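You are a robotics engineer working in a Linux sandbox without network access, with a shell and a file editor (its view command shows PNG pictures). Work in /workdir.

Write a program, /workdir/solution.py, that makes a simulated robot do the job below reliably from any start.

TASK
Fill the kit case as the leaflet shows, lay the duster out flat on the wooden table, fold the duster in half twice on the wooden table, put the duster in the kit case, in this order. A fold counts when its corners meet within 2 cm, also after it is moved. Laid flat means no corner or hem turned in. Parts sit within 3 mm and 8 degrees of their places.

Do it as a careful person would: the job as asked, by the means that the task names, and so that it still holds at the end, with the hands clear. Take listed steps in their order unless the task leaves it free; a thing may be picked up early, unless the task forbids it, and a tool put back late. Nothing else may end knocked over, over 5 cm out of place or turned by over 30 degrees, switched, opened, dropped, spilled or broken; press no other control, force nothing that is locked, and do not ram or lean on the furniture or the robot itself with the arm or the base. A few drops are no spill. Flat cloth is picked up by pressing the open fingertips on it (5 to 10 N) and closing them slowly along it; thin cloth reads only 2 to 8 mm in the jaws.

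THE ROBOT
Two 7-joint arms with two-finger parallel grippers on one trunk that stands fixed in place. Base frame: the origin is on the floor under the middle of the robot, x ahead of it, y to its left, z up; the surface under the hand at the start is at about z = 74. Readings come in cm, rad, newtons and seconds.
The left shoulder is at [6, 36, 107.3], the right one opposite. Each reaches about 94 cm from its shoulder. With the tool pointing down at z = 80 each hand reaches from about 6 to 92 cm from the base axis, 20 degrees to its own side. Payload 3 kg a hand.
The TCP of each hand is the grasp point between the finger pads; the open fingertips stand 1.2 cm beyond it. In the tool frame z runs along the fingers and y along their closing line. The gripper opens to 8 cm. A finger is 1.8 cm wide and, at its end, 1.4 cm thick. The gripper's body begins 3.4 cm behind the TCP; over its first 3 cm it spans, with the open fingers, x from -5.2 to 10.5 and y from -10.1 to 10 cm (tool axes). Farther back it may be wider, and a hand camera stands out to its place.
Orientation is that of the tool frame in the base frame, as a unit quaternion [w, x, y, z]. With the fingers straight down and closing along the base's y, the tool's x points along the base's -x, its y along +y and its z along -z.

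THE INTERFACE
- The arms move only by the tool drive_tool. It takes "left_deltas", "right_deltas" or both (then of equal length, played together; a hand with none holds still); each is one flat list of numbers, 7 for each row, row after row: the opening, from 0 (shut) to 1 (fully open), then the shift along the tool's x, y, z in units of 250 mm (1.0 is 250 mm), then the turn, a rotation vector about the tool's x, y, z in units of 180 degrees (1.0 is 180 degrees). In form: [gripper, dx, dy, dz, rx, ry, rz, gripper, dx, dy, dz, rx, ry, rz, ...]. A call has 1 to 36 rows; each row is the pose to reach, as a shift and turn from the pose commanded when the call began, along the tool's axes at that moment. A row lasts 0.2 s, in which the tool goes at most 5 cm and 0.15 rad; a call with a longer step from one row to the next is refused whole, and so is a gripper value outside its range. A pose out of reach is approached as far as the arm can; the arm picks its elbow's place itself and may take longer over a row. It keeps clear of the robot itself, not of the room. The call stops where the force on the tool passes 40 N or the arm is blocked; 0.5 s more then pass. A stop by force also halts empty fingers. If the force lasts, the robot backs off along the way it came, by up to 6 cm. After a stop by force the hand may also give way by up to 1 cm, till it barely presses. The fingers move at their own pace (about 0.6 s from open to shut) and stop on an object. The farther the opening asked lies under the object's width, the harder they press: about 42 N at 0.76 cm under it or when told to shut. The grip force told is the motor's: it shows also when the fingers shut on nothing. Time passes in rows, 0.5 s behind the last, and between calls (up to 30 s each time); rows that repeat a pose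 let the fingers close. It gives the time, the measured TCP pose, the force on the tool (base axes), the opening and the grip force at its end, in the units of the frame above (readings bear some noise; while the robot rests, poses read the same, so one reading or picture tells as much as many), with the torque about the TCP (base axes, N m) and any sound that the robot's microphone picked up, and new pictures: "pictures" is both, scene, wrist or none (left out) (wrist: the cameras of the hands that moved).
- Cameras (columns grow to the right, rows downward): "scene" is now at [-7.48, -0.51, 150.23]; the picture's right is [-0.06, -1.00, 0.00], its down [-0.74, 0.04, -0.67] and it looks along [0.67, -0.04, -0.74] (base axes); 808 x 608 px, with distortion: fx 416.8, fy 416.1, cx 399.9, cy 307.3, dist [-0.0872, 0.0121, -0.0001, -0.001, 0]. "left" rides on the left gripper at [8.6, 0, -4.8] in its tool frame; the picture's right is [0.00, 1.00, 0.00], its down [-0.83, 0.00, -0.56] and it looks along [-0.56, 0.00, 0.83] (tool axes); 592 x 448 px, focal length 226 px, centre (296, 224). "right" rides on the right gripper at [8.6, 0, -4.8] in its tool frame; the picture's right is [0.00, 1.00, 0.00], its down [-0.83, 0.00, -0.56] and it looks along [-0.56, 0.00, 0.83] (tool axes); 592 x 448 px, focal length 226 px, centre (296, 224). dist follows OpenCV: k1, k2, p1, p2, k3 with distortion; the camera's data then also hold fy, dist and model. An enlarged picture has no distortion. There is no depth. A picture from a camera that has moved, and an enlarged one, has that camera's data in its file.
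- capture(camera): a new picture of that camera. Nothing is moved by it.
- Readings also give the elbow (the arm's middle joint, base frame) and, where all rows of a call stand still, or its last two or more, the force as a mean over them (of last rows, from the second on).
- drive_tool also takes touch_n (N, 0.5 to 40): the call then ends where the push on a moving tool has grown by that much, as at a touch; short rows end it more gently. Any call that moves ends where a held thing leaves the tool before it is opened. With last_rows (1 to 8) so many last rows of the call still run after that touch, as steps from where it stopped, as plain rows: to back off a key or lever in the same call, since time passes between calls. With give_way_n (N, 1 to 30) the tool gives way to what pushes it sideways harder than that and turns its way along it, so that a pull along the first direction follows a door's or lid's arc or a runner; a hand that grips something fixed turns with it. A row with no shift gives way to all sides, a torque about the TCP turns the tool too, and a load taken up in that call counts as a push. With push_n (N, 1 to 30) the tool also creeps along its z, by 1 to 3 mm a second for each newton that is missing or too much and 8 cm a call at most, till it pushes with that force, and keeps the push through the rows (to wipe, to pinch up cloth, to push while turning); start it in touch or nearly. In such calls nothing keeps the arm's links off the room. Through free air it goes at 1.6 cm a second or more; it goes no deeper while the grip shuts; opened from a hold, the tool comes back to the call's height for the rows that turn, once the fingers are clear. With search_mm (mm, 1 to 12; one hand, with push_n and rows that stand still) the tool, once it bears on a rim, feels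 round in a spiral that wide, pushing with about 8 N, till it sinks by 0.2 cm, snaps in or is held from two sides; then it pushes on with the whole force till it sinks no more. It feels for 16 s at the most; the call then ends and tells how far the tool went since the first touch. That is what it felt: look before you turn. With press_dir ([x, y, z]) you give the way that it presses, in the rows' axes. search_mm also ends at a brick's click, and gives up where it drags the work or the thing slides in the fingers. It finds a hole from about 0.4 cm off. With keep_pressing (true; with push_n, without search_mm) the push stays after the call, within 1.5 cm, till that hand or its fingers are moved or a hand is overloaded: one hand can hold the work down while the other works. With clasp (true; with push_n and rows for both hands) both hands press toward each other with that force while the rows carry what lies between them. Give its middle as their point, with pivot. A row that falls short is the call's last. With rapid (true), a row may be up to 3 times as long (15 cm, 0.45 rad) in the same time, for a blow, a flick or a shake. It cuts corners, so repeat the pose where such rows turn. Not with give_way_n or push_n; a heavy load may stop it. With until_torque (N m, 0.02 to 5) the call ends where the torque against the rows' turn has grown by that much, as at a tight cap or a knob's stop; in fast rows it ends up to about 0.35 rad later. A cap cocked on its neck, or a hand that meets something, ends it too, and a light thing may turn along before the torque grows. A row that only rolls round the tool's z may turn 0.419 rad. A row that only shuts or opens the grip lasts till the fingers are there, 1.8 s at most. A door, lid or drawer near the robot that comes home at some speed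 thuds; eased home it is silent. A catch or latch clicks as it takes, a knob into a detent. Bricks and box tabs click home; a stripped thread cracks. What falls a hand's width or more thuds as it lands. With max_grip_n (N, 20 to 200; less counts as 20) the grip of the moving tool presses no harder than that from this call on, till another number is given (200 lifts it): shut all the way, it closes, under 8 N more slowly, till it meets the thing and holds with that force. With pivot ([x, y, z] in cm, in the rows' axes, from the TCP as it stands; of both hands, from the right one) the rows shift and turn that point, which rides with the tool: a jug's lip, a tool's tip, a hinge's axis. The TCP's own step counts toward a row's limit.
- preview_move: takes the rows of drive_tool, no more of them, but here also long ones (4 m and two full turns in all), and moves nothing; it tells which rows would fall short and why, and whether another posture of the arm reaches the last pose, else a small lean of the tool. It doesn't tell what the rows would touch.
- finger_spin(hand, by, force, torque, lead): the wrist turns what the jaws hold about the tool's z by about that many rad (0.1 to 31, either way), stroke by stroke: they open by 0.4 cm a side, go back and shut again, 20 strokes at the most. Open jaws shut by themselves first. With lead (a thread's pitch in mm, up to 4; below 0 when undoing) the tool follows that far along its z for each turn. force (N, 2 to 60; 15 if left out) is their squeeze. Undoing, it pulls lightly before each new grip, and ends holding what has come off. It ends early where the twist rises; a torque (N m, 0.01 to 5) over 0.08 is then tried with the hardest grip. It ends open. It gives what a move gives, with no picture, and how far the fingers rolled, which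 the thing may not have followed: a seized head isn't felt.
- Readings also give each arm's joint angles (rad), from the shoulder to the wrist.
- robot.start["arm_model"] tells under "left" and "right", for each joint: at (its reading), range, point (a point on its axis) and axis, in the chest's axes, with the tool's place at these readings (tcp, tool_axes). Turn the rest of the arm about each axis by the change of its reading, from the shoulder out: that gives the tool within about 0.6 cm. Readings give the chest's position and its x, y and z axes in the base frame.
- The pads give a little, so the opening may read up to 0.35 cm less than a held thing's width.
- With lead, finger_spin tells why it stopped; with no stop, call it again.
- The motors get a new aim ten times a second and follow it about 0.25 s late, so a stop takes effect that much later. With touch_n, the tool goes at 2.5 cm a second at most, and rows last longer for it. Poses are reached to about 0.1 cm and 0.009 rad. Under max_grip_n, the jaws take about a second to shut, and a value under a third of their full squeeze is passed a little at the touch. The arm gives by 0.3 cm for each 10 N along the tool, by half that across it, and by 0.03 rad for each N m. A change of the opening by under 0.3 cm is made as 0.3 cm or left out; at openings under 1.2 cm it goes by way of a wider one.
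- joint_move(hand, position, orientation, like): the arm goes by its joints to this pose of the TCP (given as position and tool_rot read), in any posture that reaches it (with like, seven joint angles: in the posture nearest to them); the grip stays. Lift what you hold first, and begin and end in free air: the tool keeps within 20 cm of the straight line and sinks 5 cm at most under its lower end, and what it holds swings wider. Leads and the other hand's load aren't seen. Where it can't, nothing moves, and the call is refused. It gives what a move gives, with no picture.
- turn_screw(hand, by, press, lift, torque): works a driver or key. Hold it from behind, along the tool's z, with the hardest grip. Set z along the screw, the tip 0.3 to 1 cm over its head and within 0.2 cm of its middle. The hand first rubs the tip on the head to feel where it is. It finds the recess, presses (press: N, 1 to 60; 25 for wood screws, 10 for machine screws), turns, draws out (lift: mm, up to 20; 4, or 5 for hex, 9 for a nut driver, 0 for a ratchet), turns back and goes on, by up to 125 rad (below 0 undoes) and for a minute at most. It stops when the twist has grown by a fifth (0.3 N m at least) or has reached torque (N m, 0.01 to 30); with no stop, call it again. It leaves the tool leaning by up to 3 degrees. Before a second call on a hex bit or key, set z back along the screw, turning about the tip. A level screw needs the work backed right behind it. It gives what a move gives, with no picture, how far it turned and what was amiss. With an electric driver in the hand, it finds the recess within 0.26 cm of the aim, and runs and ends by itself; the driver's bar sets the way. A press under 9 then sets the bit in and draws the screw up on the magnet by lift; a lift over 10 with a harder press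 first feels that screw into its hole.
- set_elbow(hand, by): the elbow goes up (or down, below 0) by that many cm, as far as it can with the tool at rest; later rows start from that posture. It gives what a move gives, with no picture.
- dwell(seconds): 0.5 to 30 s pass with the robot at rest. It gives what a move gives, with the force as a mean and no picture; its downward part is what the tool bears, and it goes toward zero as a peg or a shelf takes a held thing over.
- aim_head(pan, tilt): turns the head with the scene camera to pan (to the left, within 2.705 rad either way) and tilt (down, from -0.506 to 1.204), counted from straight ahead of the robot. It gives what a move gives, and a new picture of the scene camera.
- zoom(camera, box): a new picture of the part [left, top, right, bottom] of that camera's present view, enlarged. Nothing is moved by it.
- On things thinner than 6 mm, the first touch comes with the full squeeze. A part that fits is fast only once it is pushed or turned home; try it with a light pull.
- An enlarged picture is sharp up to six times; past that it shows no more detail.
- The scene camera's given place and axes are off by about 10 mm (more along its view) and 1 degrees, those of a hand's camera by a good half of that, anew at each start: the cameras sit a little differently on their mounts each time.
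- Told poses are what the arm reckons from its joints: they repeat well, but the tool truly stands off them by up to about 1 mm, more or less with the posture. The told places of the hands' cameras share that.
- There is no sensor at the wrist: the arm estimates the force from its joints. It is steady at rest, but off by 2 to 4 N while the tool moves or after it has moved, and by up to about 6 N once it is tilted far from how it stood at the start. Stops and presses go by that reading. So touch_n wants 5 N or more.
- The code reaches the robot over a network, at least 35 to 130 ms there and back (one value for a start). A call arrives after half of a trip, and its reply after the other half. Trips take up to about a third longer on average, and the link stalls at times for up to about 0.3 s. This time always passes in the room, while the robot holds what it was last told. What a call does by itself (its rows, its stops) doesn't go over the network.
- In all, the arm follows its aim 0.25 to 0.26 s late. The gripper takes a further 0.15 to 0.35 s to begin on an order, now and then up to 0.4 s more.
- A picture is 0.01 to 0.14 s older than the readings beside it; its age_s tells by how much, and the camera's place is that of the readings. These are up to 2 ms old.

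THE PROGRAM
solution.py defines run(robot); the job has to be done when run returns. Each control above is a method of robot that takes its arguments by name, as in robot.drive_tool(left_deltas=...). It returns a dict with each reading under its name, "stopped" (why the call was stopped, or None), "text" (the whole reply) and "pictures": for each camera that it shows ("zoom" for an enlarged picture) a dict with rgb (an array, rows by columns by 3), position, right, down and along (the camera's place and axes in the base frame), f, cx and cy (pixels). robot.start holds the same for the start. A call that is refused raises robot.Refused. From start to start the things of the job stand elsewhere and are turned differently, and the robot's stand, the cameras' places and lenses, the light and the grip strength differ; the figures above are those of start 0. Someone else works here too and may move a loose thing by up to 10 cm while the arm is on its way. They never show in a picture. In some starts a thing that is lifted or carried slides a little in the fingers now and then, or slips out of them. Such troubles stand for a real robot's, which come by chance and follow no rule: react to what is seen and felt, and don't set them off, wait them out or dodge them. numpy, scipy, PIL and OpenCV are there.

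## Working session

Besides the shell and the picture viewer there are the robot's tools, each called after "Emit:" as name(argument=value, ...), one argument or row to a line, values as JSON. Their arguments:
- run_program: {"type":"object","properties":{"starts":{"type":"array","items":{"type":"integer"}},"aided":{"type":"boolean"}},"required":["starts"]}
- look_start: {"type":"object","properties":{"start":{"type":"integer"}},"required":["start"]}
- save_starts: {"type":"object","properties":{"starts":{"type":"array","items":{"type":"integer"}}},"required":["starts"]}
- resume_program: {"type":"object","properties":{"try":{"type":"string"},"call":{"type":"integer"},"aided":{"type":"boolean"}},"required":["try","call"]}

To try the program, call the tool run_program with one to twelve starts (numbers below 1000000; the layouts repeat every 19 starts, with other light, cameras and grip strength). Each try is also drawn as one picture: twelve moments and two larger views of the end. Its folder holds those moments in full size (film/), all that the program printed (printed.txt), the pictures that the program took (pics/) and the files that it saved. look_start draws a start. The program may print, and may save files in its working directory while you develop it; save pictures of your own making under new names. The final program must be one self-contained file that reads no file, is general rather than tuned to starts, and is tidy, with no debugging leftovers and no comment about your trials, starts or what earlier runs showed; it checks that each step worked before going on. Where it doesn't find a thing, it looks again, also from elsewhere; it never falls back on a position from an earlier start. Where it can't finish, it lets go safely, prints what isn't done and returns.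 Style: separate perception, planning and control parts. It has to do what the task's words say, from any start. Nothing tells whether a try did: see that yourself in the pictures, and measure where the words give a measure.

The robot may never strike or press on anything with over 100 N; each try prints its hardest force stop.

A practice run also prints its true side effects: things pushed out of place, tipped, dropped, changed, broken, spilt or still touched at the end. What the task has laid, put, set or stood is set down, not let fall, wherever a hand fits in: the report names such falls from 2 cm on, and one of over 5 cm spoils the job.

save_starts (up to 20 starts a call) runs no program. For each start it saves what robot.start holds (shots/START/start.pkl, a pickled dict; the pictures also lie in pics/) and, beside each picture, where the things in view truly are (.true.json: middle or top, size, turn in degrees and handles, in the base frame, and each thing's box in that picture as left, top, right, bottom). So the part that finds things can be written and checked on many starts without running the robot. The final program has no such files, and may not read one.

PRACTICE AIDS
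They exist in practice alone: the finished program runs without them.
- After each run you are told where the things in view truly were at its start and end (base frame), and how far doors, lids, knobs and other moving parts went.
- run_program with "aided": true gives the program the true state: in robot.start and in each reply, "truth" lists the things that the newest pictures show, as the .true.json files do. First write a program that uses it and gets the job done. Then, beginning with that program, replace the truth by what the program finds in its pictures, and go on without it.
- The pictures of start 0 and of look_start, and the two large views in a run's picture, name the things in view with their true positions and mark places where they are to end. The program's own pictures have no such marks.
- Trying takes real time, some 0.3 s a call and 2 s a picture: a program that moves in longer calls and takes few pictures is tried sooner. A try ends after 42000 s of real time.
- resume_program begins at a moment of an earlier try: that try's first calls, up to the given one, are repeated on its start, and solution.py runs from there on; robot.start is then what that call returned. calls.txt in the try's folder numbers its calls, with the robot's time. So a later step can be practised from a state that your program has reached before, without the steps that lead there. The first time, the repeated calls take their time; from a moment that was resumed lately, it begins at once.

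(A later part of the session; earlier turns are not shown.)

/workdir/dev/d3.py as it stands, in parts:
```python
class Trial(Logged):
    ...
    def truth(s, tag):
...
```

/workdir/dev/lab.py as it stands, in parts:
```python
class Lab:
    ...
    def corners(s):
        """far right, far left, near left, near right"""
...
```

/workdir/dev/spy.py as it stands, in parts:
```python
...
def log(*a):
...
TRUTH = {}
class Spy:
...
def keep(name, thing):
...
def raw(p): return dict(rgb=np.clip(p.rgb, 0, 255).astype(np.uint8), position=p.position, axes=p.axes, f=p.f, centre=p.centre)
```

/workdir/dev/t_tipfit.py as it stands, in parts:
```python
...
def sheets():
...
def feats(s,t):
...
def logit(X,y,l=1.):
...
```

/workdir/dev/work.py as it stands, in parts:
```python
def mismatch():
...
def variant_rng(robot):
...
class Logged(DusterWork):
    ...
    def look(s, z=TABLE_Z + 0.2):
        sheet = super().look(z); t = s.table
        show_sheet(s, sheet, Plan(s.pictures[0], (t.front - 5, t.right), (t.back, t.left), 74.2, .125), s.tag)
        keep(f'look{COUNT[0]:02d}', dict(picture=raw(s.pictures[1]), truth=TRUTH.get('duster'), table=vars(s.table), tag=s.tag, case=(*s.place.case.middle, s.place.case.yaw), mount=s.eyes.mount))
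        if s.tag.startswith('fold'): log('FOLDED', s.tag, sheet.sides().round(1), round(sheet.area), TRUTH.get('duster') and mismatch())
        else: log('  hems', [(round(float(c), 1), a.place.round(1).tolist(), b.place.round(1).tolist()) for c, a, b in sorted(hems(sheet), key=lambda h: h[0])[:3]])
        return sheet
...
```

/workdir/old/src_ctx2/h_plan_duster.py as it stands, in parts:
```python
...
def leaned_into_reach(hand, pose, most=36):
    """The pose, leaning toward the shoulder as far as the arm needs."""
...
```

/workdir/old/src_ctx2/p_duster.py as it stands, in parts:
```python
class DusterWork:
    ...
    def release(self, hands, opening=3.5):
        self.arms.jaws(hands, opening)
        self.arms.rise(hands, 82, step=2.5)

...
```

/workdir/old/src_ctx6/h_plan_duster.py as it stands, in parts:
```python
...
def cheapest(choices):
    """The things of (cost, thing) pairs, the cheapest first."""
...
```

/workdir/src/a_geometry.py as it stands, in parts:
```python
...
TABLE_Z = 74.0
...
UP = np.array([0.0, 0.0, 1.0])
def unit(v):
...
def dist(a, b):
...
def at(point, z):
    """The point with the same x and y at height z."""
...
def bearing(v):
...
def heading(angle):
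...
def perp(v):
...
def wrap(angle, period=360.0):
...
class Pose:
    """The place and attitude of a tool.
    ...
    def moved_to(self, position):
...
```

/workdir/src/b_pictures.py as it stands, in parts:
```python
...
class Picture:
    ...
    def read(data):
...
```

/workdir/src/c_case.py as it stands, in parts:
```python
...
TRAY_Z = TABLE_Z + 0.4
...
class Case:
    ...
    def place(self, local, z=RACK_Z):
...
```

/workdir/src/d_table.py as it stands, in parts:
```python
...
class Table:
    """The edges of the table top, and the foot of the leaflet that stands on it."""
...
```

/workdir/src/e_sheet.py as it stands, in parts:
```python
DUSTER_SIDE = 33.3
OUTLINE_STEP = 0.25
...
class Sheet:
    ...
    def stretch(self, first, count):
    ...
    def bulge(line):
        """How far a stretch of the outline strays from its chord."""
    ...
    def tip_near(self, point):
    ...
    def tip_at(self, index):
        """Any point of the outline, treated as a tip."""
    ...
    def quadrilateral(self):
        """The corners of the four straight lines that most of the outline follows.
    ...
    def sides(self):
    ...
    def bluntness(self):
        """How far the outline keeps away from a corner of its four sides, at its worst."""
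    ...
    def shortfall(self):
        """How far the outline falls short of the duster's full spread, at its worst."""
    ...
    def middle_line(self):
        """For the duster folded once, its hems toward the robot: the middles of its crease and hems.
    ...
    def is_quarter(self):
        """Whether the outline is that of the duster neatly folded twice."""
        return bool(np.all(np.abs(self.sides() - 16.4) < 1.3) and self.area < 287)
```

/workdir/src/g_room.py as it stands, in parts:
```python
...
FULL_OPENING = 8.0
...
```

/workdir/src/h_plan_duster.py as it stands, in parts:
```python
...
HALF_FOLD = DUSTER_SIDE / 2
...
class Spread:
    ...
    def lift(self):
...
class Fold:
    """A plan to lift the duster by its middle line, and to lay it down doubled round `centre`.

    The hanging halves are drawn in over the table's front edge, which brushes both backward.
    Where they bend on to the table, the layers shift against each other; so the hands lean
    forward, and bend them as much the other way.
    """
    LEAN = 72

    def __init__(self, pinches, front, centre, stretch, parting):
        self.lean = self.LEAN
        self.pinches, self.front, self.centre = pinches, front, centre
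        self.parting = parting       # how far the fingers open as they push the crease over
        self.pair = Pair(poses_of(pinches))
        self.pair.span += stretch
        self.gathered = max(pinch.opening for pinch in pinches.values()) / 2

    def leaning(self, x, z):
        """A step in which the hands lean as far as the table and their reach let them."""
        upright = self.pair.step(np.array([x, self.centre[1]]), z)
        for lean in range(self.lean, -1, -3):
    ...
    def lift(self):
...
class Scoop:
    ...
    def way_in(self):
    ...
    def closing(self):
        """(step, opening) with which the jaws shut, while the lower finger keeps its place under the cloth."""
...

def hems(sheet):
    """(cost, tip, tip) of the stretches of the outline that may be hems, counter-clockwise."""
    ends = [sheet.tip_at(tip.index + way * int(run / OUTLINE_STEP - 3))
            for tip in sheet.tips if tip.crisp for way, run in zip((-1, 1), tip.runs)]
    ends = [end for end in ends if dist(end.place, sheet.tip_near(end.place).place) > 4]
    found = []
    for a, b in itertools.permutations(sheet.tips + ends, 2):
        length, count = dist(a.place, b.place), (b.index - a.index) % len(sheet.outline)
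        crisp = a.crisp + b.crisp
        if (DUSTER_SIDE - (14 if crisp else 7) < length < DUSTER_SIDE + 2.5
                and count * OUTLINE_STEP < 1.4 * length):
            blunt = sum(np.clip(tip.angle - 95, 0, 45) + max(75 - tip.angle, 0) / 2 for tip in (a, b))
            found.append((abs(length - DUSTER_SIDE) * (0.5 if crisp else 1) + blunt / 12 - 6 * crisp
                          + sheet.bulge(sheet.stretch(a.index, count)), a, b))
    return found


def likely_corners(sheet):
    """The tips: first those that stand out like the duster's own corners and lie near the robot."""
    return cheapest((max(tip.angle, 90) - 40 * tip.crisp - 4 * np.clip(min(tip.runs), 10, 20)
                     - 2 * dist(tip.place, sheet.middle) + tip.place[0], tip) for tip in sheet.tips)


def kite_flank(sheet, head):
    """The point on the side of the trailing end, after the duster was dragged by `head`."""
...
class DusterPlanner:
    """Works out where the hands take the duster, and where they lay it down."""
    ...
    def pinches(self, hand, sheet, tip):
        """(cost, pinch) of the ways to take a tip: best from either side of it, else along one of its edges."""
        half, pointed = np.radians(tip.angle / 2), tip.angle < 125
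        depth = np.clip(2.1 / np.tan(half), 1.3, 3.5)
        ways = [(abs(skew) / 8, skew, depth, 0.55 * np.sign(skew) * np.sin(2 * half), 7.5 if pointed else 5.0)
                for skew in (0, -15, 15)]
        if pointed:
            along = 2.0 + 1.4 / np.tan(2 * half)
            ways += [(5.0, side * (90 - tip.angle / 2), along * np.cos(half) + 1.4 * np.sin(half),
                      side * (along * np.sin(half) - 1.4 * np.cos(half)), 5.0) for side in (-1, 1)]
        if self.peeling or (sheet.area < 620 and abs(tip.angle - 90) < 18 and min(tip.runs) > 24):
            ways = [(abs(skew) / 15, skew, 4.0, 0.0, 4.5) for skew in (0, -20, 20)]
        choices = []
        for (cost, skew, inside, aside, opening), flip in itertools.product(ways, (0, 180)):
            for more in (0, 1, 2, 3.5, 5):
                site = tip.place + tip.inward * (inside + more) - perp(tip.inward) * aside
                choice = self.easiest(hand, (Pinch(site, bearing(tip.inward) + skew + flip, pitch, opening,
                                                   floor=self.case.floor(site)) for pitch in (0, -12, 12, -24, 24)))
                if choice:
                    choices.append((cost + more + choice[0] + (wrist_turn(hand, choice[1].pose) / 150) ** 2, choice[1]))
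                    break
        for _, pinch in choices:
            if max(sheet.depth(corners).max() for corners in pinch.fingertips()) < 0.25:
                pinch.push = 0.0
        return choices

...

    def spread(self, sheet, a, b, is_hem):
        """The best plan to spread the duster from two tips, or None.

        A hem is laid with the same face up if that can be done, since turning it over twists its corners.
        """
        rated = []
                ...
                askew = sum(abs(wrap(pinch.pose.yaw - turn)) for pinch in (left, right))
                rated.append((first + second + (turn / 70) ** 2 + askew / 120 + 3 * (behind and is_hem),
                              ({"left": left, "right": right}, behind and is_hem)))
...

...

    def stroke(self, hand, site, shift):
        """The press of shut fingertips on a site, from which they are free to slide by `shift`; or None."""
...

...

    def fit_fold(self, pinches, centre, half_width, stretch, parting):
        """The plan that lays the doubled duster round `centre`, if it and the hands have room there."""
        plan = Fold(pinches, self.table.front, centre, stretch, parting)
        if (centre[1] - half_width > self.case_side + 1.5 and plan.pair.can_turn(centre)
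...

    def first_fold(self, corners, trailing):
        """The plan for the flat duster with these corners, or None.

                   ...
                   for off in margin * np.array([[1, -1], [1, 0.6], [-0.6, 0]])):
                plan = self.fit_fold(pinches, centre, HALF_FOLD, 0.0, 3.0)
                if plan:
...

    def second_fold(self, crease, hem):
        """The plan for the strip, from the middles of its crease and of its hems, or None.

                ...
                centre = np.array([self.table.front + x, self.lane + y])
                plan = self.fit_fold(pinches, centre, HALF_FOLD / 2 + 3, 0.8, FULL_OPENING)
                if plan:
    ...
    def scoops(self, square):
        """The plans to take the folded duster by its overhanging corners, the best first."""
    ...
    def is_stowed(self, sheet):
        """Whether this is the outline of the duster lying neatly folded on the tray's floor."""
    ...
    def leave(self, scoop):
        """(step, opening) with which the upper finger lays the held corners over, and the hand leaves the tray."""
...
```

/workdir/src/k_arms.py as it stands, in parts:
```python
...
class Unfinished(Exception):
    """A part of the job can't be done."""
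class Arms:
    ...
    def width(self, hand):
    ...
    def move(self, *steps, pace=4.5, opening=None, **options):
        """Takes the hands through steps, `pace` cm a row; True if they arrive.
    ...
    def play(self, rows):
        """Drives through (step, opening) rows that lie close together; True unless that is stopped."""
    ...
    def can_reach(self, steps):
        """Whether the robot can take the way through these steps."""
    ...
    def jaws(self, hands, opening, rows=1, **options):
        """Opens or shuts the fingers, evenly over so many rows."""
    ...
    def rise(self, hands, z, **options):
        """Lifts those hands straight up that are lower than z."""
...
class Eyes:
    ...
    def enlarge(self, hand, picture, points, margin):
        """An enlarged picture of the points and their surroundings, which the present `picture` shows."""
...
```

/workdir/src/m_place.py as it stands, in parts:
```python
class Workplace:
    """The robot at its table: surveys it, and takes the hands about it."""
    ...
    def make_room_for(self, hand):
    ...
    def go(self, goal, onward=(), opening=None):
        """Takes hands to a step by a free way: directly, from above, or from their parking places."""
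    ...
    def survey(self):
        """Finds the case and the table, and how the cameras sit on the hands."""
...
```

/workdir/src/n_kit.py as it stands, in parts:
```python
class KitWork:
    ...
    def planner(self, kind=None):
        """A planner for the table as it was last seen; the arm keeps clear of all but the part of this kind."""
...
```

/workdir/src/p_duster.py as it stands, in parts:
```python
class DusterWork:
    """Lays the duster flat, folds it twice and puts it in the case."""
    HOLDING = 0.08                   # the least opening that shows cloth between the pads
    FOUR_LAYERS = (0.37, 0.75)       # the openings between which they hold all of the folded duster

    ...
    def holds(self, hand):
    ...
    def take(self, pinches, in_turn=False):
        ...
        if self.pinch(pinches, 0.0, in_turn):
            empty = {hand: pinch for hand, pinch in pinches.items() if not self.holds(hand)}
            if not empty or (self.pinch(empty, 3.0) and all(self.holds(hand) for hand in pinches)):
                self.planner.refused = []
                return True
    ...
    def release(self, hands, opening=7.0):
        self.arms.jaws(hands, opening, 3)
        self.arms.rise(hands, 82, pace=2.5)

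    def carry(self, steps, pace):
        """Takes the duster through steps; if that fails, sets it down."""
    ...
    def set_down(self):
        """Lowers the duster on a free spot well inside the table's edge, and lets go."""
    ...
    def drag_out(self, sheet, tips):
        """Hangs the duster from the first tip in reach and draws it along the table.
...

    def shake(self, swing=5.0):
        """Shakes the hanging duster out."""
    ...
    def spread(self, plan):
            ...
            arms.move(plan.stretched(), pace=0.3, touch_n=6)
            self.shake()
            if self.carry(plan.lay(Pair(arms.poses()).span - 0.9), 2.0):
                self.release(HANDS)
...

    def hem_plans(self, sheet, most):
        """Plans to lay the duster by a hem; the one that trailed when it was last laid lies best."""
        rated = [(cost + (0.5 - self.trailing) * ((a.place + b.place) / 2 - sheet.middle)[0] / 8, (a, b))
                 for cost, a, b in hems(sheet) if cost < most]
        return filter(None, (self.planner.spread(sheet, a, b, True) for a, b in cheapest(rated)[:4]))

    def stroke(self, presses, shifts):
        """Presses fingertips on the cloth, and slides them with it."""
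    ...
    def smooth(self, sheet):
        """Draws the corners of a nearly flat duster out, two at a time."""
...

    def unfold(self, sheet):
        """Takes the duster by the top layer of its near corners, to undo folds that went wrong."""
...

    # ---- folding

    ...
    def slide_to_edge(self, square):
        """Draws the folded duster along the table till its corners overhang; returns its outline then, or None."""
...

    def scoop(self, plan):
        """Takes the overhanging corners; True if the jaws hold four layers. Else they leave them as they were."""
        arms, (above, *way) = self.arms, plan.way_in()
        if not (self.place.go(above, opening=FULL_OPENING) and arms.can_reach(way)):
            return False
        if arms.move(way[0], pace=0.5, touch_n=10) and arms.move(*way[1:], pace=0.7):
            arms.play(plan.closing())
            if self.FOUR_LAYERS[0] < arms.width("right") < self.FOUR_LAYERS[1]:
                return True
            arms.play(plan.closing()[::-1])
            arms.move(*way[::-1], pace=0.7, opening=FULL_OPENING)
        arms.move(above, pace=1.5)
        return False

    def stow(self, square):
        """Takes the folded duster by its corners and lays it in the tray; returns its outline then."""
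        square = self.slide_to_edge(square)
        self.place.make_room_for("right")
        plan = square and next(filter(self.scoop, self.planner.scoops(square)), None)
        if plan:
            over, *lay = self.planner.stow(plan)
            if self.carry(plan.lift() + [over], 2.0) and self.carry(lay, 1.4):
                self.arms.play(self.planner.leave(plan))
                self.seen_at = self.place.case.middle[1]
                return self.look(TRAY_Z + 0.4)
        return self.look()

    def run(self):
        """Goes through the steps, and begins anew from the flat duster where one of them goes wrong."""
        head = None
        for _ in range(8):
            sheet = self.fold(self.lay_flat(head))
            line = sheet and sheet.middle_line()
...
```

```bash
cd /workdir && cat > dev/t_hemfit.py <<'EOF'
exec(open('dev/t_tipfit.py').read().split("if __name__=='__main__'")[0])
S=[s for s in sheets() if 260<s.area<1040]
def good(s,a,b):
    D=[np.linalg.norm(s.truth[:,:2]-t.place,axis=1) for t in(a,b)]; k=[d.argmin() for d in D]
    return max(d.min() for d in D)<2.5 and (k[0]-k[1])%2==1
rows=[]
for n,s in enumerate(S):
    tf={t.index:feats(s,t) for t in s.tips}; tr={'toward':1,'away':-1}.get(s.tag,0); small=s.area<750
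    for a,b in itertools.permutations(s.tips,2):
        L=dist(a.place,b.place); count=(b.index-a.index)%len(s.outline)
        if not(18<L<36 and count<len(s.outline)/2): continue
        A,B=tf[a.index],tf[b.index]; f={k:A[k]+B[k] for k in A}
        f.update({k+'_max':max(A[k],B[k]) for k in('blunt','shade','hull','gap','wob')}); f['out_min']=min(A['out'],B['out'])
        xs=np.array([a.place[0],b.place[0]])-s.middle[0]; line=s.stretch(a.index,count); w=unit(b.place-a.place)
        f.update(short=max(33.3-L,0)/10,long=max(L-33.3,0),bulge=min(s.bulge(line),8)/3,ratio=min(count*.25/L-1,1)*3,trail=tr*xs.mean()/10,trailmax=(tr*xs).max()/10,
           held=float(tr!=0 and (tr*xs).max()<0 and small),held_big=float(tr!=0 and (tr*xs).max()<0 and not small),area=s.area/500,
           run=min(a.runs[1],L)/L+min(b.runs[0],L)/L,away=abs(abs(wrap(bearing(a.inward)-bearing(w)))-45)/45+abs(abs(wrap(bearing(b.inward)-bearing(-w)))-45)/45,
           side=abs(((s.middle-a.place)@perp(w)))/10)
        rows.append((n,f,good(s,a,b)))
N=np.array([r[0] for r in rows]); y=np.array([r[2] for r in rows],float); F=[r[1] for r in rows]
area=np.array([s.area for s in S]); tag=np.array([s.tag for s in S])
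def top1(score,sel):
    ks=[n for n in np.flatnonzero(sel) if (N==n).any()]
    return '%d/%d/%d'%(sum(y[N==n][score[N==n].argmax()] for n in ks),sum(y[N==n].any() for n in ks),sel.sum())
sels={'drag':tag=='drag','to<750':(tag=='toward')&(area<750),'aw<750':(tag=='away')&(area<750),'big':area>=750}
for name,sel in sels.items():
    ok=0
    for n in np.flatnonzero(sel):
        s=S[n]; tr={'toward':1,'away':-1}.get(s.tag,0); H=[(c+(0.5-tr)*((a.place+b.place)/2-s.middle)[0]/8,a,b) for c,a,b in hems(s) if c<9]
        if H: _,a,b=min(H,key=lambda h:h[0]); ok+=good(s,a,b)
    print('present',name,ok,sel.sum())
use=['one']
for _ in range(9):
    X=lambda ks:np.array([[f[j] for j in ks] for f in F],float)
    r={k:logit(X(use+[k]),y) for k in F[0] if k not in use}; k=min(r,key=lambda k:r[k][1]); use.append(k)
    print(use[-1],r[k][0],round(r[k][1],3),[top1(X(use)@r[k][0],sel) for sel in sels.values()])
print(use)
EOF
time python dev/t_hemfit.py
```

```text
present drag 3 104
present to<750 68 134
present aw<750 22 41
present big 177 200
out [-5.15  2.6 ] 0.441 ['6/15/104', '37/109/134', '17/33/41', '172/196/200']
long [-4.89  2.52 -3.27] 0.407 ['8/15/104', '60/109/134', '23/33/41', '172/196/200']
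blunt [-3.96  2.2  -3.41 -0.43] 0.38 ['8/15/104', '69/109/134', '25/33/41', '168/196/200']
trailmax [-4.08  2.21 -3.45 -0.46  0.41] 0.367 ['8/15/104', '75/109/134', '26/33/41', '176/196/200']
out_min [-4.51  3.22 -3.43 -0.47  0.41 -1.67] 0.362 ['10/15/104', '76/109/134', '27/33/41', '173/196/200']
hull_max [-4.17  3.25 -3.4  -0.48  0.39 -2.01 -0.42] 0.355 ['8/15/104', '76/109/134', '28/33/41', '173/196/200']
ang [-3.81  3.46 -3.3  -0.45  0.35 -2.7  -0.36 -0.13] 0.353 ['8/15/104', '75/109/134', '28/33/41', '173/196/200']
gap [-3.81  3.59 -3.28 -0.47  0.39 -2.73 -0.45 -0.2   0.33] 0.349 ['8/15/104', '75/109/134', '28/33/41', '170/196/200']
shade [-4.33  3.39 -3.28 -0.48  0.34 -2.49 -0.46 -0.18  0.4  -0.23] 0.348 ['8/15/104', '78/109/134', '26/33/41', '178/196/200']
['one', 'out', 'long', 'blunt', 'trailmax', 'out_min', 'hull_max', 'ang', 'gap', 'shade']
real	0m9.824s
user	0m9.620s
sys	0m0.392s
```

```bash
cd /workdir && cat > dev/t_hem2.py <<'EOF'
exec(open('dev/t_tipfit.py').read().split("if __name__=='__main__'")[0])
S=[s for s in sheets() if 260<s.area<1040 and s.tag!='drag']
def good(s,a,b,r):
    D=[np.linalg.norm(s.truth[:,:2]-t.place,axis=1) for t in(a,b)]; k=[d.argmin() for d in D]
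    return max(d.min() for d in D)<r and (k[0]-k[1])%2==1
def cands(sheet):
    ends = [sheet.tip_at(tip.index + way * int(run / OUTLINE_STEP - 3)) for tip in sheet.tips if tip.crisp for way, run in zip((-1, 1), tip.runs)]
    ends = [end for end in ends if dist(end.place, sheet.tip_near(end.place).place) > 4]
    tr={'toward':1,'away':-1}.get(sheet.tag,0); out=[]
    for a,b in itertools.permutations(sheet.tips+ends,2):
        L=dist(a.place,b.place); count=(b.index-a.index)%len(sheet.outline)
        if 19<L<35.8 and count<len(sheet.outline)/2:
            xs=np.array([a.place[0],b.place[0]])-sheet.middle[0]
            out.append(([1,sum(dist(t.place,sheet.middle) for t in(a,b))/10,max(L-33.3,0),sum(np.clip(t.angle-92,0,50) for t in(a,b))/10,(tr*xs).max()/10,a.crisp+b.crisp,min(sheet.bulge(sheet.stretch(a.index,count)),8),max(33.3-L,0)/10,sum(np.clip(80-t.angle,0,50) for t in(a,b))/10],good(sheet,a,b,2.5),good(sheet,a,b,5)))
    return out
C=[cands(s) for s in S]; X=np.array([c[0] for k in C for c in k],float); y=np.array([(c[1]+0.+c[2])/2 for k in C for c in k])
for cols in ([0,1,2,3,4],[0,1,2,3,4,5],[0,1,2,3,4,5,6],list(range(9))):
    w,_=logit(X[:,cols],y); res=[]
    for lo,hi in((0,750),(750,2000)):
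        B=[max(k,key=lambda c:np.array(c[0])[cols]@w) for s,k in zip(S,C) if k and lo<=s.area<hi]; res.append((sum(b[1] for b in B),sum(b[2] for b in B),len(B)))
    print(w,res)
for lo,hi in((0,750),(750,2000)):
    r=[]
    for s in S:
        if lo<=s.area<hi:
            tr={'toward':1,'away':-1}.get(s.tag,0); H=[(c+(0.5-tr)*((a.place+b.place)/2-s.middle)[0]/8,a,b) for c,a,b in hems(s) if c<9]
            if H: _,a,b=min(H,key=lambda h:h[0]); r.append((good(s,a,b,2.5),good(s,a,b,5)))
    print('present',np.sum(r,0),len(r))
w,_=logit(X[:,:7],y); sc=[(max(np.array(c[0])[:7]@w for c in k),max(k,key=lambda c:np.array(c[0])[:7]@w)[2]) for s,k in zip(S,C) if k and s.area<750]
for lo in np.arange(-3,2,.5): q=[g for v,g in sc if lo<=v<lo+.5]; print(lo,len(q),q and round(np.mean(q),2),end=' | ')
EOF
time python dev/t_hem2.py
```

```text
[-5.68  1.71 -3.68 -0.48  0.3 ] [(np.int64(102), np.int64(126), 175), (np.int64(175), np.int64(194), 200)]
[-5.54  1.65 -3.67 -0.48  0.27  0.16] [(np.int64(104), np.int64(127), 175), (np.int64(173), np.int64(193), 200)]
[-4.24  1.41 -3.42 -0.47  0.29  0.05 -0.12] [(np.int64(98), np.int64(122), 175), (np.int64(171), np.int64(193), 200)]
[-2.37  1.04 -3.83 -0.42  0.3   0.05 -0.19 -0.98  0.04] [(np.int64(104), np.int64(128), 175), (np.int64(177), np.int64(193), 200)]
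present [ 90 111] 159
present [177 192] 200
-3.0 1 0.0 | -2.5 1 0.0 | -2.0 2 0.0 | -1.5 4 0.0 | -1.0 8 0.5 | -0.5 31 0.55 | 0.0 39 0.56 | 0.5 47 0.91 | 1.0 29 0.86 | 1.5 11 0.91 | 
real	0m3.935s
user	0m3.706s
sys	0m0.387s
```

```bash
cd /workdir && python - <<'EOF'
import glob,re,ast,numpy as np
np.set_printoptions(precision=0,suppress=True,linewidth=200)
for d in sorted(glob.glob('runs/06[56]_*')+glob.glob('runs/054_*')):
    prev=None;P=[];head=None
    for l in open(d+'/log.txt'):
        m=re.match(r'LOOK (\d+) (\S+) t (\S+) .* area (\d+) short \S+ (\(.*\))',l)
        if m:
            c=np.array(ast.literal_eval(m[5])[0])
            if m[2]=='drag' and prev and prev[0] in('fold2','stow') and head is not None:
                print(d[5:],m[1],prev[0],P,'dist to head',np.sort(np.linalg.norm(c[:,:2]-head[:2],axis=1)))
            prev=(m[2],c);P=[];head=None
        elif l.startswith('PINCH'): P.append(re.findall(r"': ([\d.]+)",l)+re.findall(r"\(([\d.]+), ([\d.]+), \[",l))
        elif 'w=4.0' in l or 'w=3.9' in l:
            if head is None: head=np.array(re.search(r'[lr] \[([^\]]*)\]',l)[1].split(),float)
EOF
```

```text
054_start17 11 fold2 [['0.2', ('4.5', '7.0')]] dist to head [ 4. 18. 23. 35.]
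054_start5 8 fold2 [['0.25', ('4.5', '7.0')]] dist to head [ 4. 22. 25. 34.]
066_start12 12 fold2 [['0.28', ('4.5', '7.0')]] dist to head [ 2.  4. 20. 21.]
066_start13 10 fold2 [['0.0', ('4.5', '7.0')], ['0.36', ('4.5', '7.0')]] dist to head [ 4.  4. 15. 26.]
066_start15 10 fold2 [['0.0', ('4.5', '7.0')], ['0.22', ('4.5', '7.0')]] dist to head [ 3. 18. 21. 39.]
066_start17 13 fold2 [['0.25', ('4.5', '7.0')]] dist to head [ 2.  2. 19. 28.]
066_start3 10 fold2 [['0.31', ('4.5', '7.0')]] dist to head [ 4.  4. 25. 28.]
066_start4 10 fold2 [['0.0', ('4.5', '7.0')], ['0.32', ('4.5', '7.0')]] dist to head [ 4.  4. 17. 18.]
066_start5 8 fold2 [['0.23', ('4.5', '7.0')]] dist to head [ 4. 22. 27. 40.]
066_start5 16 stow [['0.0', ('4.5', '7.0')], ['0.3', ('4.5', '7.0')]] dist to head [ 7.  8. 20. 26.]
066_start6 14 stow [['0.03', ('4.5', '7.0')], ['0.35', ('4.5', '7.0')]] dist to head [ 3.  4. 16. 20.]
```

```bash
cd /workdir
python - <<'EOF'
import re
p='src/h_plan_duster.py'; s=open(p).read()
a=s.index('def hems(sheet):'); b=s.index('def likely_corners')
s=s[:a]+'''def hems(sheet, trailing):
    """(cost, tip, tip) of the stretches of the outline that may be hems, counter-clockwise.

    The duster's own corners stand far out and are pointed. Those that trailed when it was
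    last laid (`trailing` is 1 for the far side, -1 for the near) lie most openly.
    """
    ends = [sheet.tip_at(tip.index + way * int(run / OUTLINE_STEP - 3))
            for tip in sheet.tips if tip.crisp for way, run in zip((-1, 1), tip.runs)]
    ends = [end for end in ends if dist(end.place, sheet.tip_near(end.place).place) > 4]
    found = []
    for a, b in itertools.permutations(sheet.tips + ends, 2):
        length, count = dist(a.place, b.place), (b.index - a.index) % len(sheet.outline)
        if 19 < length < DUSTER_SIDE + 2.5 and count < len(sheet.outline) / 2:
            doubt = sum(np.clip(tip.angle - 92, 0, 50) / 21 - dist(tip.place, sheet.middle) / 6 - 0.25 * tip.crisp
                        for tip in (a, b))
            trailed = max(trailing * (tip.place - sheet.middle)[0] for tip in (a, b))
            too_long = max(length - DUSTER_SIDE - (sheet.area > 850), 0)
            found.append((5.5 + doubt + 3.7 * too_long - trailed / 36, a, b))
    return found


'''+s[b:]
s=s.replace('''        if self.peeling or (sheet.area < 620 and abs(tip.angle - 90) < 18 and min(tip.runs) > 24):
            ways = [(abs(skew) / 15, skew, 4.0, 0.0, 4.5) for skew in (0, -20, 20)]
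''','''        if self.peeling or (sheet.area < 620 and abs(tip.angle - 90) < 18 and min(tip.runs) > 24):
            ways = [(abs(skew) / 15, skew, *((6.2, 0.0, 5.5) if self.peeling else (4.5, 0.0, 4.5)))
                    for skew in (0, -20, 20)]
''')
s=s.replace('''        A hem is laid with the same face up if that can be done, since turning it over twists its corners.
''','''        A hem is laid with the same face up, since turning it over twists its corners. It is best
        drawn away from the robot, so that the table's edge wipes the trailing hem open.
''')
s=s.replace("askew / 120 + 3 * (behind and is_hem),","askew / 120 + 9 * (is_hem and not behind),")
s=s.replace('''    LEAN = 72

    def __init__(self, pinches, front, centre, stretch, parting):
        self.lean = self.LEAN
        self.pinches, self.front, self.centre = pinches, front, centre
''','''
    def __init__(self, pinches, front, centre, lean, stretch, parting):
        self.pinches, self.front, self.centre, self.lean = pinches, front, centre, lean
''')
s=s.replace("def fit_fold(self, pinches, centre, half_width, stretch, parting):","def fit_fold(self, pinches, centre, half_width, *manner):")
s=s.replace("plan = Fold(pinches, self.table.front, centre, stretch, parting)","plan = Fold(pinches, self.table.front, centre, *manner)")
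s=s.replace("self.fit_fold(pinches, centre, HALF_FOLD, 0.0, 3.0)","self.fit_fold(pinches, centre, HALF_FOLD, 72, 0.0, 3.0)")
s=s.replace("self.fit_fold(pinches, centre, HALF_FOLD / 2 + 3, 0.8, FULL_OPENING)","self.fit_fold(pinches, centre, HALF_FOLD / 2 + 3, 45, 0.8, FULL_OPENING)")
open(p,'w').write(s)

p='src/p_duster.py'; s=open(p).read()
a=s.index('    def shake('); b=s.index('    def spread(self')
s=s[:a]+s[b:]
s=s.replace("            self.shake()\n","")
s=s.replace("        self.arms.jaws(hands, opening, 3)\n","        self.arms.jaws(hands, opening)\n")
a=s.index('    def hem_plans('); b=s.index('    def stroke(')
s=s[:a]+'''    def hem_plans(self, sheet, most):
        """Plans to lay the duster by a hem, the best first; the hem next to the robot is the last choice."""
        rated = [(cost + 1.5 * (abs(wrap(bearing(b.place - a.place) - 90)) > 112), (a, b))
                 for cost, a, b in hems(sheet, self.trailing) if cost < most]
        return filter(None, (self.planner.spread(sheet, a, b, True) for a, b in cheapest(rated)[:4]))

'''+s[b:]
a=s.index('    def unfold('); b=s.index('    # ---- folding')
s=s[:a]+'''    def peel(self, sheet, tips):
        """Draws the duster out by its top layer alone, so that the others fall open."""
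        self.planner.peeling = True
        head = self.drag_out(sheet, tips)
        self.planner.peeling = False
        return head

    def lay_flat(self, head=None):
        """Draws the duster out, lays it by its hems and smooths it; returns the plan for its first fold."""
        best, idle, near, smoothed = 0.0, 0, 0, [0.0]
        for turn in range(40):
            sheet = self.look()
            near += sheet.area > 1030
            if sheet.area > 1060 and sheet.shortfall() < min(0.65 + 0.03 * near, 1.0):
                plan = self.planner.first_fold(sheet.quadrilateral(), self.trailing)
                if plan:
                    return plan
            if (sheet.area > max(970, min(smoothed[-1] + 15, 1060)) and sheet.bluntness() < 2.2
                    and len(smoothed) < 3):
                self.smooth(sheet)
                smoothed.append(sheet.area)
                continue
            best, idle = (sheet.area, 0) if sheet.area > min(best + 50, 900) else (best, idle + 1)
            tips, plans = likely_corners(sheet), self.hem_plans(sheet, 1.2 if head is None else -1.2)
            if head is not None and tips:
                tip = sheet.tip_near(head)
                tips.sort(key=lambda other: -dist(other.place, tip.place))
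                plans = itertools.chain(plans, [self.planner.spread(sheet, tip, kite_flank(sheet, tip), False)])
            elif idle > 1 or (near > 3 and turn % 3 == 0):
                plans = itertools.islice(plans, 1, max(4 - idle, 1))
            plan = next(plans, None) if sheet.area > 300 or head is not None else None
            head, smoothed = None, [0.0]
            if plan:
                self.spread(plan)
            else:
                draw = self.peel if idle > 1 and sheet.area < 600 else self.drag_out
                head = draw(sheet, tips[:4] + [sheet.tip_at(sheet.outline[:, 0].argmin())])
                best, idle = 0.0, 0
        raise Unfinished("the duster won't lie flat")

    def unfold(self, sheet):
        """Undoes folds that went wrong, by the top layer of the near corners; returns as `drag_out` does."""
        if sheet.area > 450:
            self.planner.peeling, self.trailing = True, -1.0
            a, b = (sheet.tip_near(corner) for corner in sheet.quadrilateral()[2:])
            plan = self.planner.spread(sheet, a, b, True) if dist(a.place, b.place) > 25 else None
            self.planner.peeling = False
            if plan:
                return self.spread(plan)
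        return self.peel(sheet, [sheet.tip_near(sheet.quadrilateral()[2])] + likely_corners(sheet))

'''+s[b:]
s=s.replace('''            empty = {hand: pinch for hand, pinch in pinches.items() if not self.holds(hand)}
''','''            empty = {hand: pinch for hand, pinch in pinches.items()
                     if not self.holds(hand) or (in_turn and self.arms.width(hand) > self.JAMMED)}
''')
s=s.replace('''    FOUR_LAYERS =''','''    JAMMED = 1.0                     # the opening from which on a loop of cloth stands crosswise between them
    FOUR_LAYERS =''')
a=s.index('    def scoop(self'); b=s.index('    def run(self)')
s=s[:a]+'''    def scoop(self, plan):
        """Closes the jaws on the overhanging corners; False if the hand can't get there."""
        arms, (above, *way) = self.arms, plan.way_in()
        if not (self.place.go(above, opening=FULL_OPENING) and arms.can_reach(way)):
            return False
        if arms.move(way[0], pace=0.5, touch_n=10) and arms.move(*way[1:], pace=0.7):
            arms.play(plan.closing())
            return True
        arms.move(way[0], above, pace=1.5)
        return False

    def stow(self, square):
        """Takes the folded duster by its corners and lays it in the tray; returns its outline then.

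        It goes back on the table if the jaws don't hold all four corners.
        """
        square = self.slide_to_edge(square)
        self.place.make_room_for("right")
        plan = square and next(filter(self.scoop, self.planner.scoops(square)), None)
        if plan and self.holds("right") and self.carry(plan.lift(), 2.0):
            over, *lay = self.planner.stow(plan)
            if not self.FOUR_LAYERS[0] < self.arms.width("right") < self.FOUR_LAYERS[1]:
                self.set_down()
            elif self.carry([over], 2.0) and self.carry(lay, 1.4):
                self.arms.play(self.planner.leave(plan))
                self.seen_at = self.place.case.middle[1]
                return self.look(TRAY_Z + 0.4)
        elif plan:
            self.release(["right"])
        return self.look()

'''+s[b:]
open(p,'w').write(s)

p='dev/work.py'; s=open(p).read()
s=s.replace("sorted(hems(sheet), key","sorted(hems(sheet, s.trailing), key")
open(p,'w').write(s)
EOF
cat > dev/d5.py <<'EOF'
class Trial(Logged):
    limit = 900; shots = 0
    def look(s, z=TABLE_Z + 0.2):
        if s.arms.readings['time'] > s.limit and not s.tag.startswith(('fold', 'stow')): raise Unfinished('time')
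        return super().look(z)
    def fold(s, plan, in_turn=False):
        if in_turn and plan: plan.lean = int(s.rng.choice((36, 45, 54))); log('LEAN', plan.lean)
        return super().fold(plan, in_turn)
    def closeups(s, sheet, hand, tag, views, z):
        corner = at(sheet.quadrilateral()[2], z); out = []; s.place.make_room_for(hand)
        for way, elevation, distance, pitch in views:
            eye = corner - at(heading(way), 0) * distance * np.cos(np.radians(elevation)) + UP * distance * np.sin(np.radians(elevation))
            pose = leaned_into_reach(hand, Pose((0, 0, 0), way, pitch).moved_to(eye - Pose((0, 0, 0), way, pitch).place([8.6, 0, -4.8])))
            if not s.place.go({hand: pose}, opening=8): log('NOVIEW', way, elevation); continue
            pic = s.eyes.look(hand); out.append(raw(s.eyes.enlarge(hand, pic, corner[None] + [1, -1, 0], 4.0)))
        s.shots += 1; keep(f'close{s.shots:02d}_{tag}', dict(pictures=out, truth=TRUTH['duster'], corner=corner, front=s.table.front, case=(*s.place.case.middle, s.place.case.yaw)))
        log('CLOSE', tag, s.shots, mismatch(), TRUTH['duster']['own_corners'], 'call', s.arms.robot.n); s.arms.rise([hand], 90)
    def scoop(s, plan):
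        ok = super().scoop(plan); log('SCOOP', ok, s.arms.width('right')); return ok
def run(robot):
    robot = Spy(robot)
    try:
        place = Workplace(robot); place.survey(); log('SURVEY', robot.time); t = Trial(place); t.rng = variant_rng(robot); head = None
        while True:
            sheet = t.fold(t.lay_flat(head)); line = sheet and sheet.middle_line()
            if line:
                sheet = t.fold(t.planner.second_fold(*line), in_turn=True) or t.look()
                if sheet.area < 340: t.closeups(sheet, 'left', 'table', ((-15, 45, 16, 0), (-75, 45, 16, 0), (-45, 20, 19, -10)), 74.5)
                if sheet.is_quarter():
                    sheet = t.stow(sheet); log('STOWED', t.planner.is_stowed(sheet), sheet.sides().round(1), round(sheet.area), mismatch())
                    if sheet.middle[1] < t.planner.case_side: t.closeups(sheet, 'right', 'tray', ((-15, 55, 17, 0), (-75, 55, 17, 0)), 75)
            t.tag = 'unfold'
            if robot.time > t.limit - 150: break
            head = t.unfold(sheet) if sheet and sheet.area < 650 else None
        print('done')
    except Unfinished as e: print('unfinished', e)
    except Exception: log(traceback.format_exc()); print('crashed')
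EOF
python - <<'EOF'
p='/workdir/src/e_sheet.py'; s=open(p).read()
s=s.replace("np.all(np.abs(self.sides() - 16.4) < 1.3) and self.area < 287","np.all(np.abs(self.sides() - 16.5) < 1.4) and self.area < 293")
open(p,'w').write(s)
EOF
dev/build.sh dev/work.py dev/d5.py && python -c "import solution" && cat dev/build.sh && grep -n "def unfold" -A3 dev/*.py | head
```

```text
2539 solution.py
#!/bin/bash
# build.sh tail.py... : the program's parts plus the harness and an experiment
cd /workdir; cat src/*.py dev/spy.py "$@" > solution.py; python3 -m py_compile solution.py && wc -l solution.py
```

```bash
cd /workdir && cat > dev/t_plans.py <<'EOF'
exec(open('dev/t_tipfit.py').read().split("if __name__=='__main__'")[0])
import collections; cnt=collections.Counter(); T0=time.time(); worst=0
for s in list(sheets())[-330::3]:
    if not(300<s.area<1060) or s.tag=='drag' or s.case is None: continue
    T=Table.__new__(Table); vars(T).update(s.tab); W=DusterWork.__new__(DusterWork); W.planner=DusterPlanner(T,Case(*s.case)); W.trailing={'toward':1,'away':-1}.get(s.tag,0)
    t0=time.time(); p=next(W.hem_plans(s,1.2),None); worst=max(worst,time.time()-t0)
    if p:
        D=[np.linalg.norm(s.truth[:,:2]-q.pose.position[:2],axis=1) for q in p.pinches.values()]; ok=max(d.min() for d in D)<4.5 and (D[0].argmin()-D[1].argmin())%2==1
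    cnt[s.area>750,s.tag,p and ('away' if p.way>0 else 'toward',bool(ok))]+=1
for k in sorted(cnt,key=str): print(k,cnt[k])
print(time.time()-T0,worst)
EOF
python dev/t_plans.py
```

```text
(np.False_, 'away', ('away', False)) 1
(np.False_, 'away', ('away', True)) 3
(np.False_, 'away', ('toward', True)) 5
(np.False_, 'toward', ('away', False)) 6
(np.False_, 'toward', ('away', True)) 6
(np.False_, 'toward', ('toward', False)) 2
(np.False_, 'toward', ('toward', True)) 2
(np.True_, 'away', ('away', False)) 3
(np.True_, 'away', ('away', True)) 13
(np.True_, 'away', ('toward', True)) 3
(np.True_, 'smooth', ('away', False)) 2
(np.True_, 'smooth', ('away', True)) 1
(np.True_, 'toward', ('away', False)) 2
(np.True_, 'toward', ('away', True)) 11
(np.True_, 'toward', ('toward', False)) 1
18.431517124176025 1.2883846759796143
```

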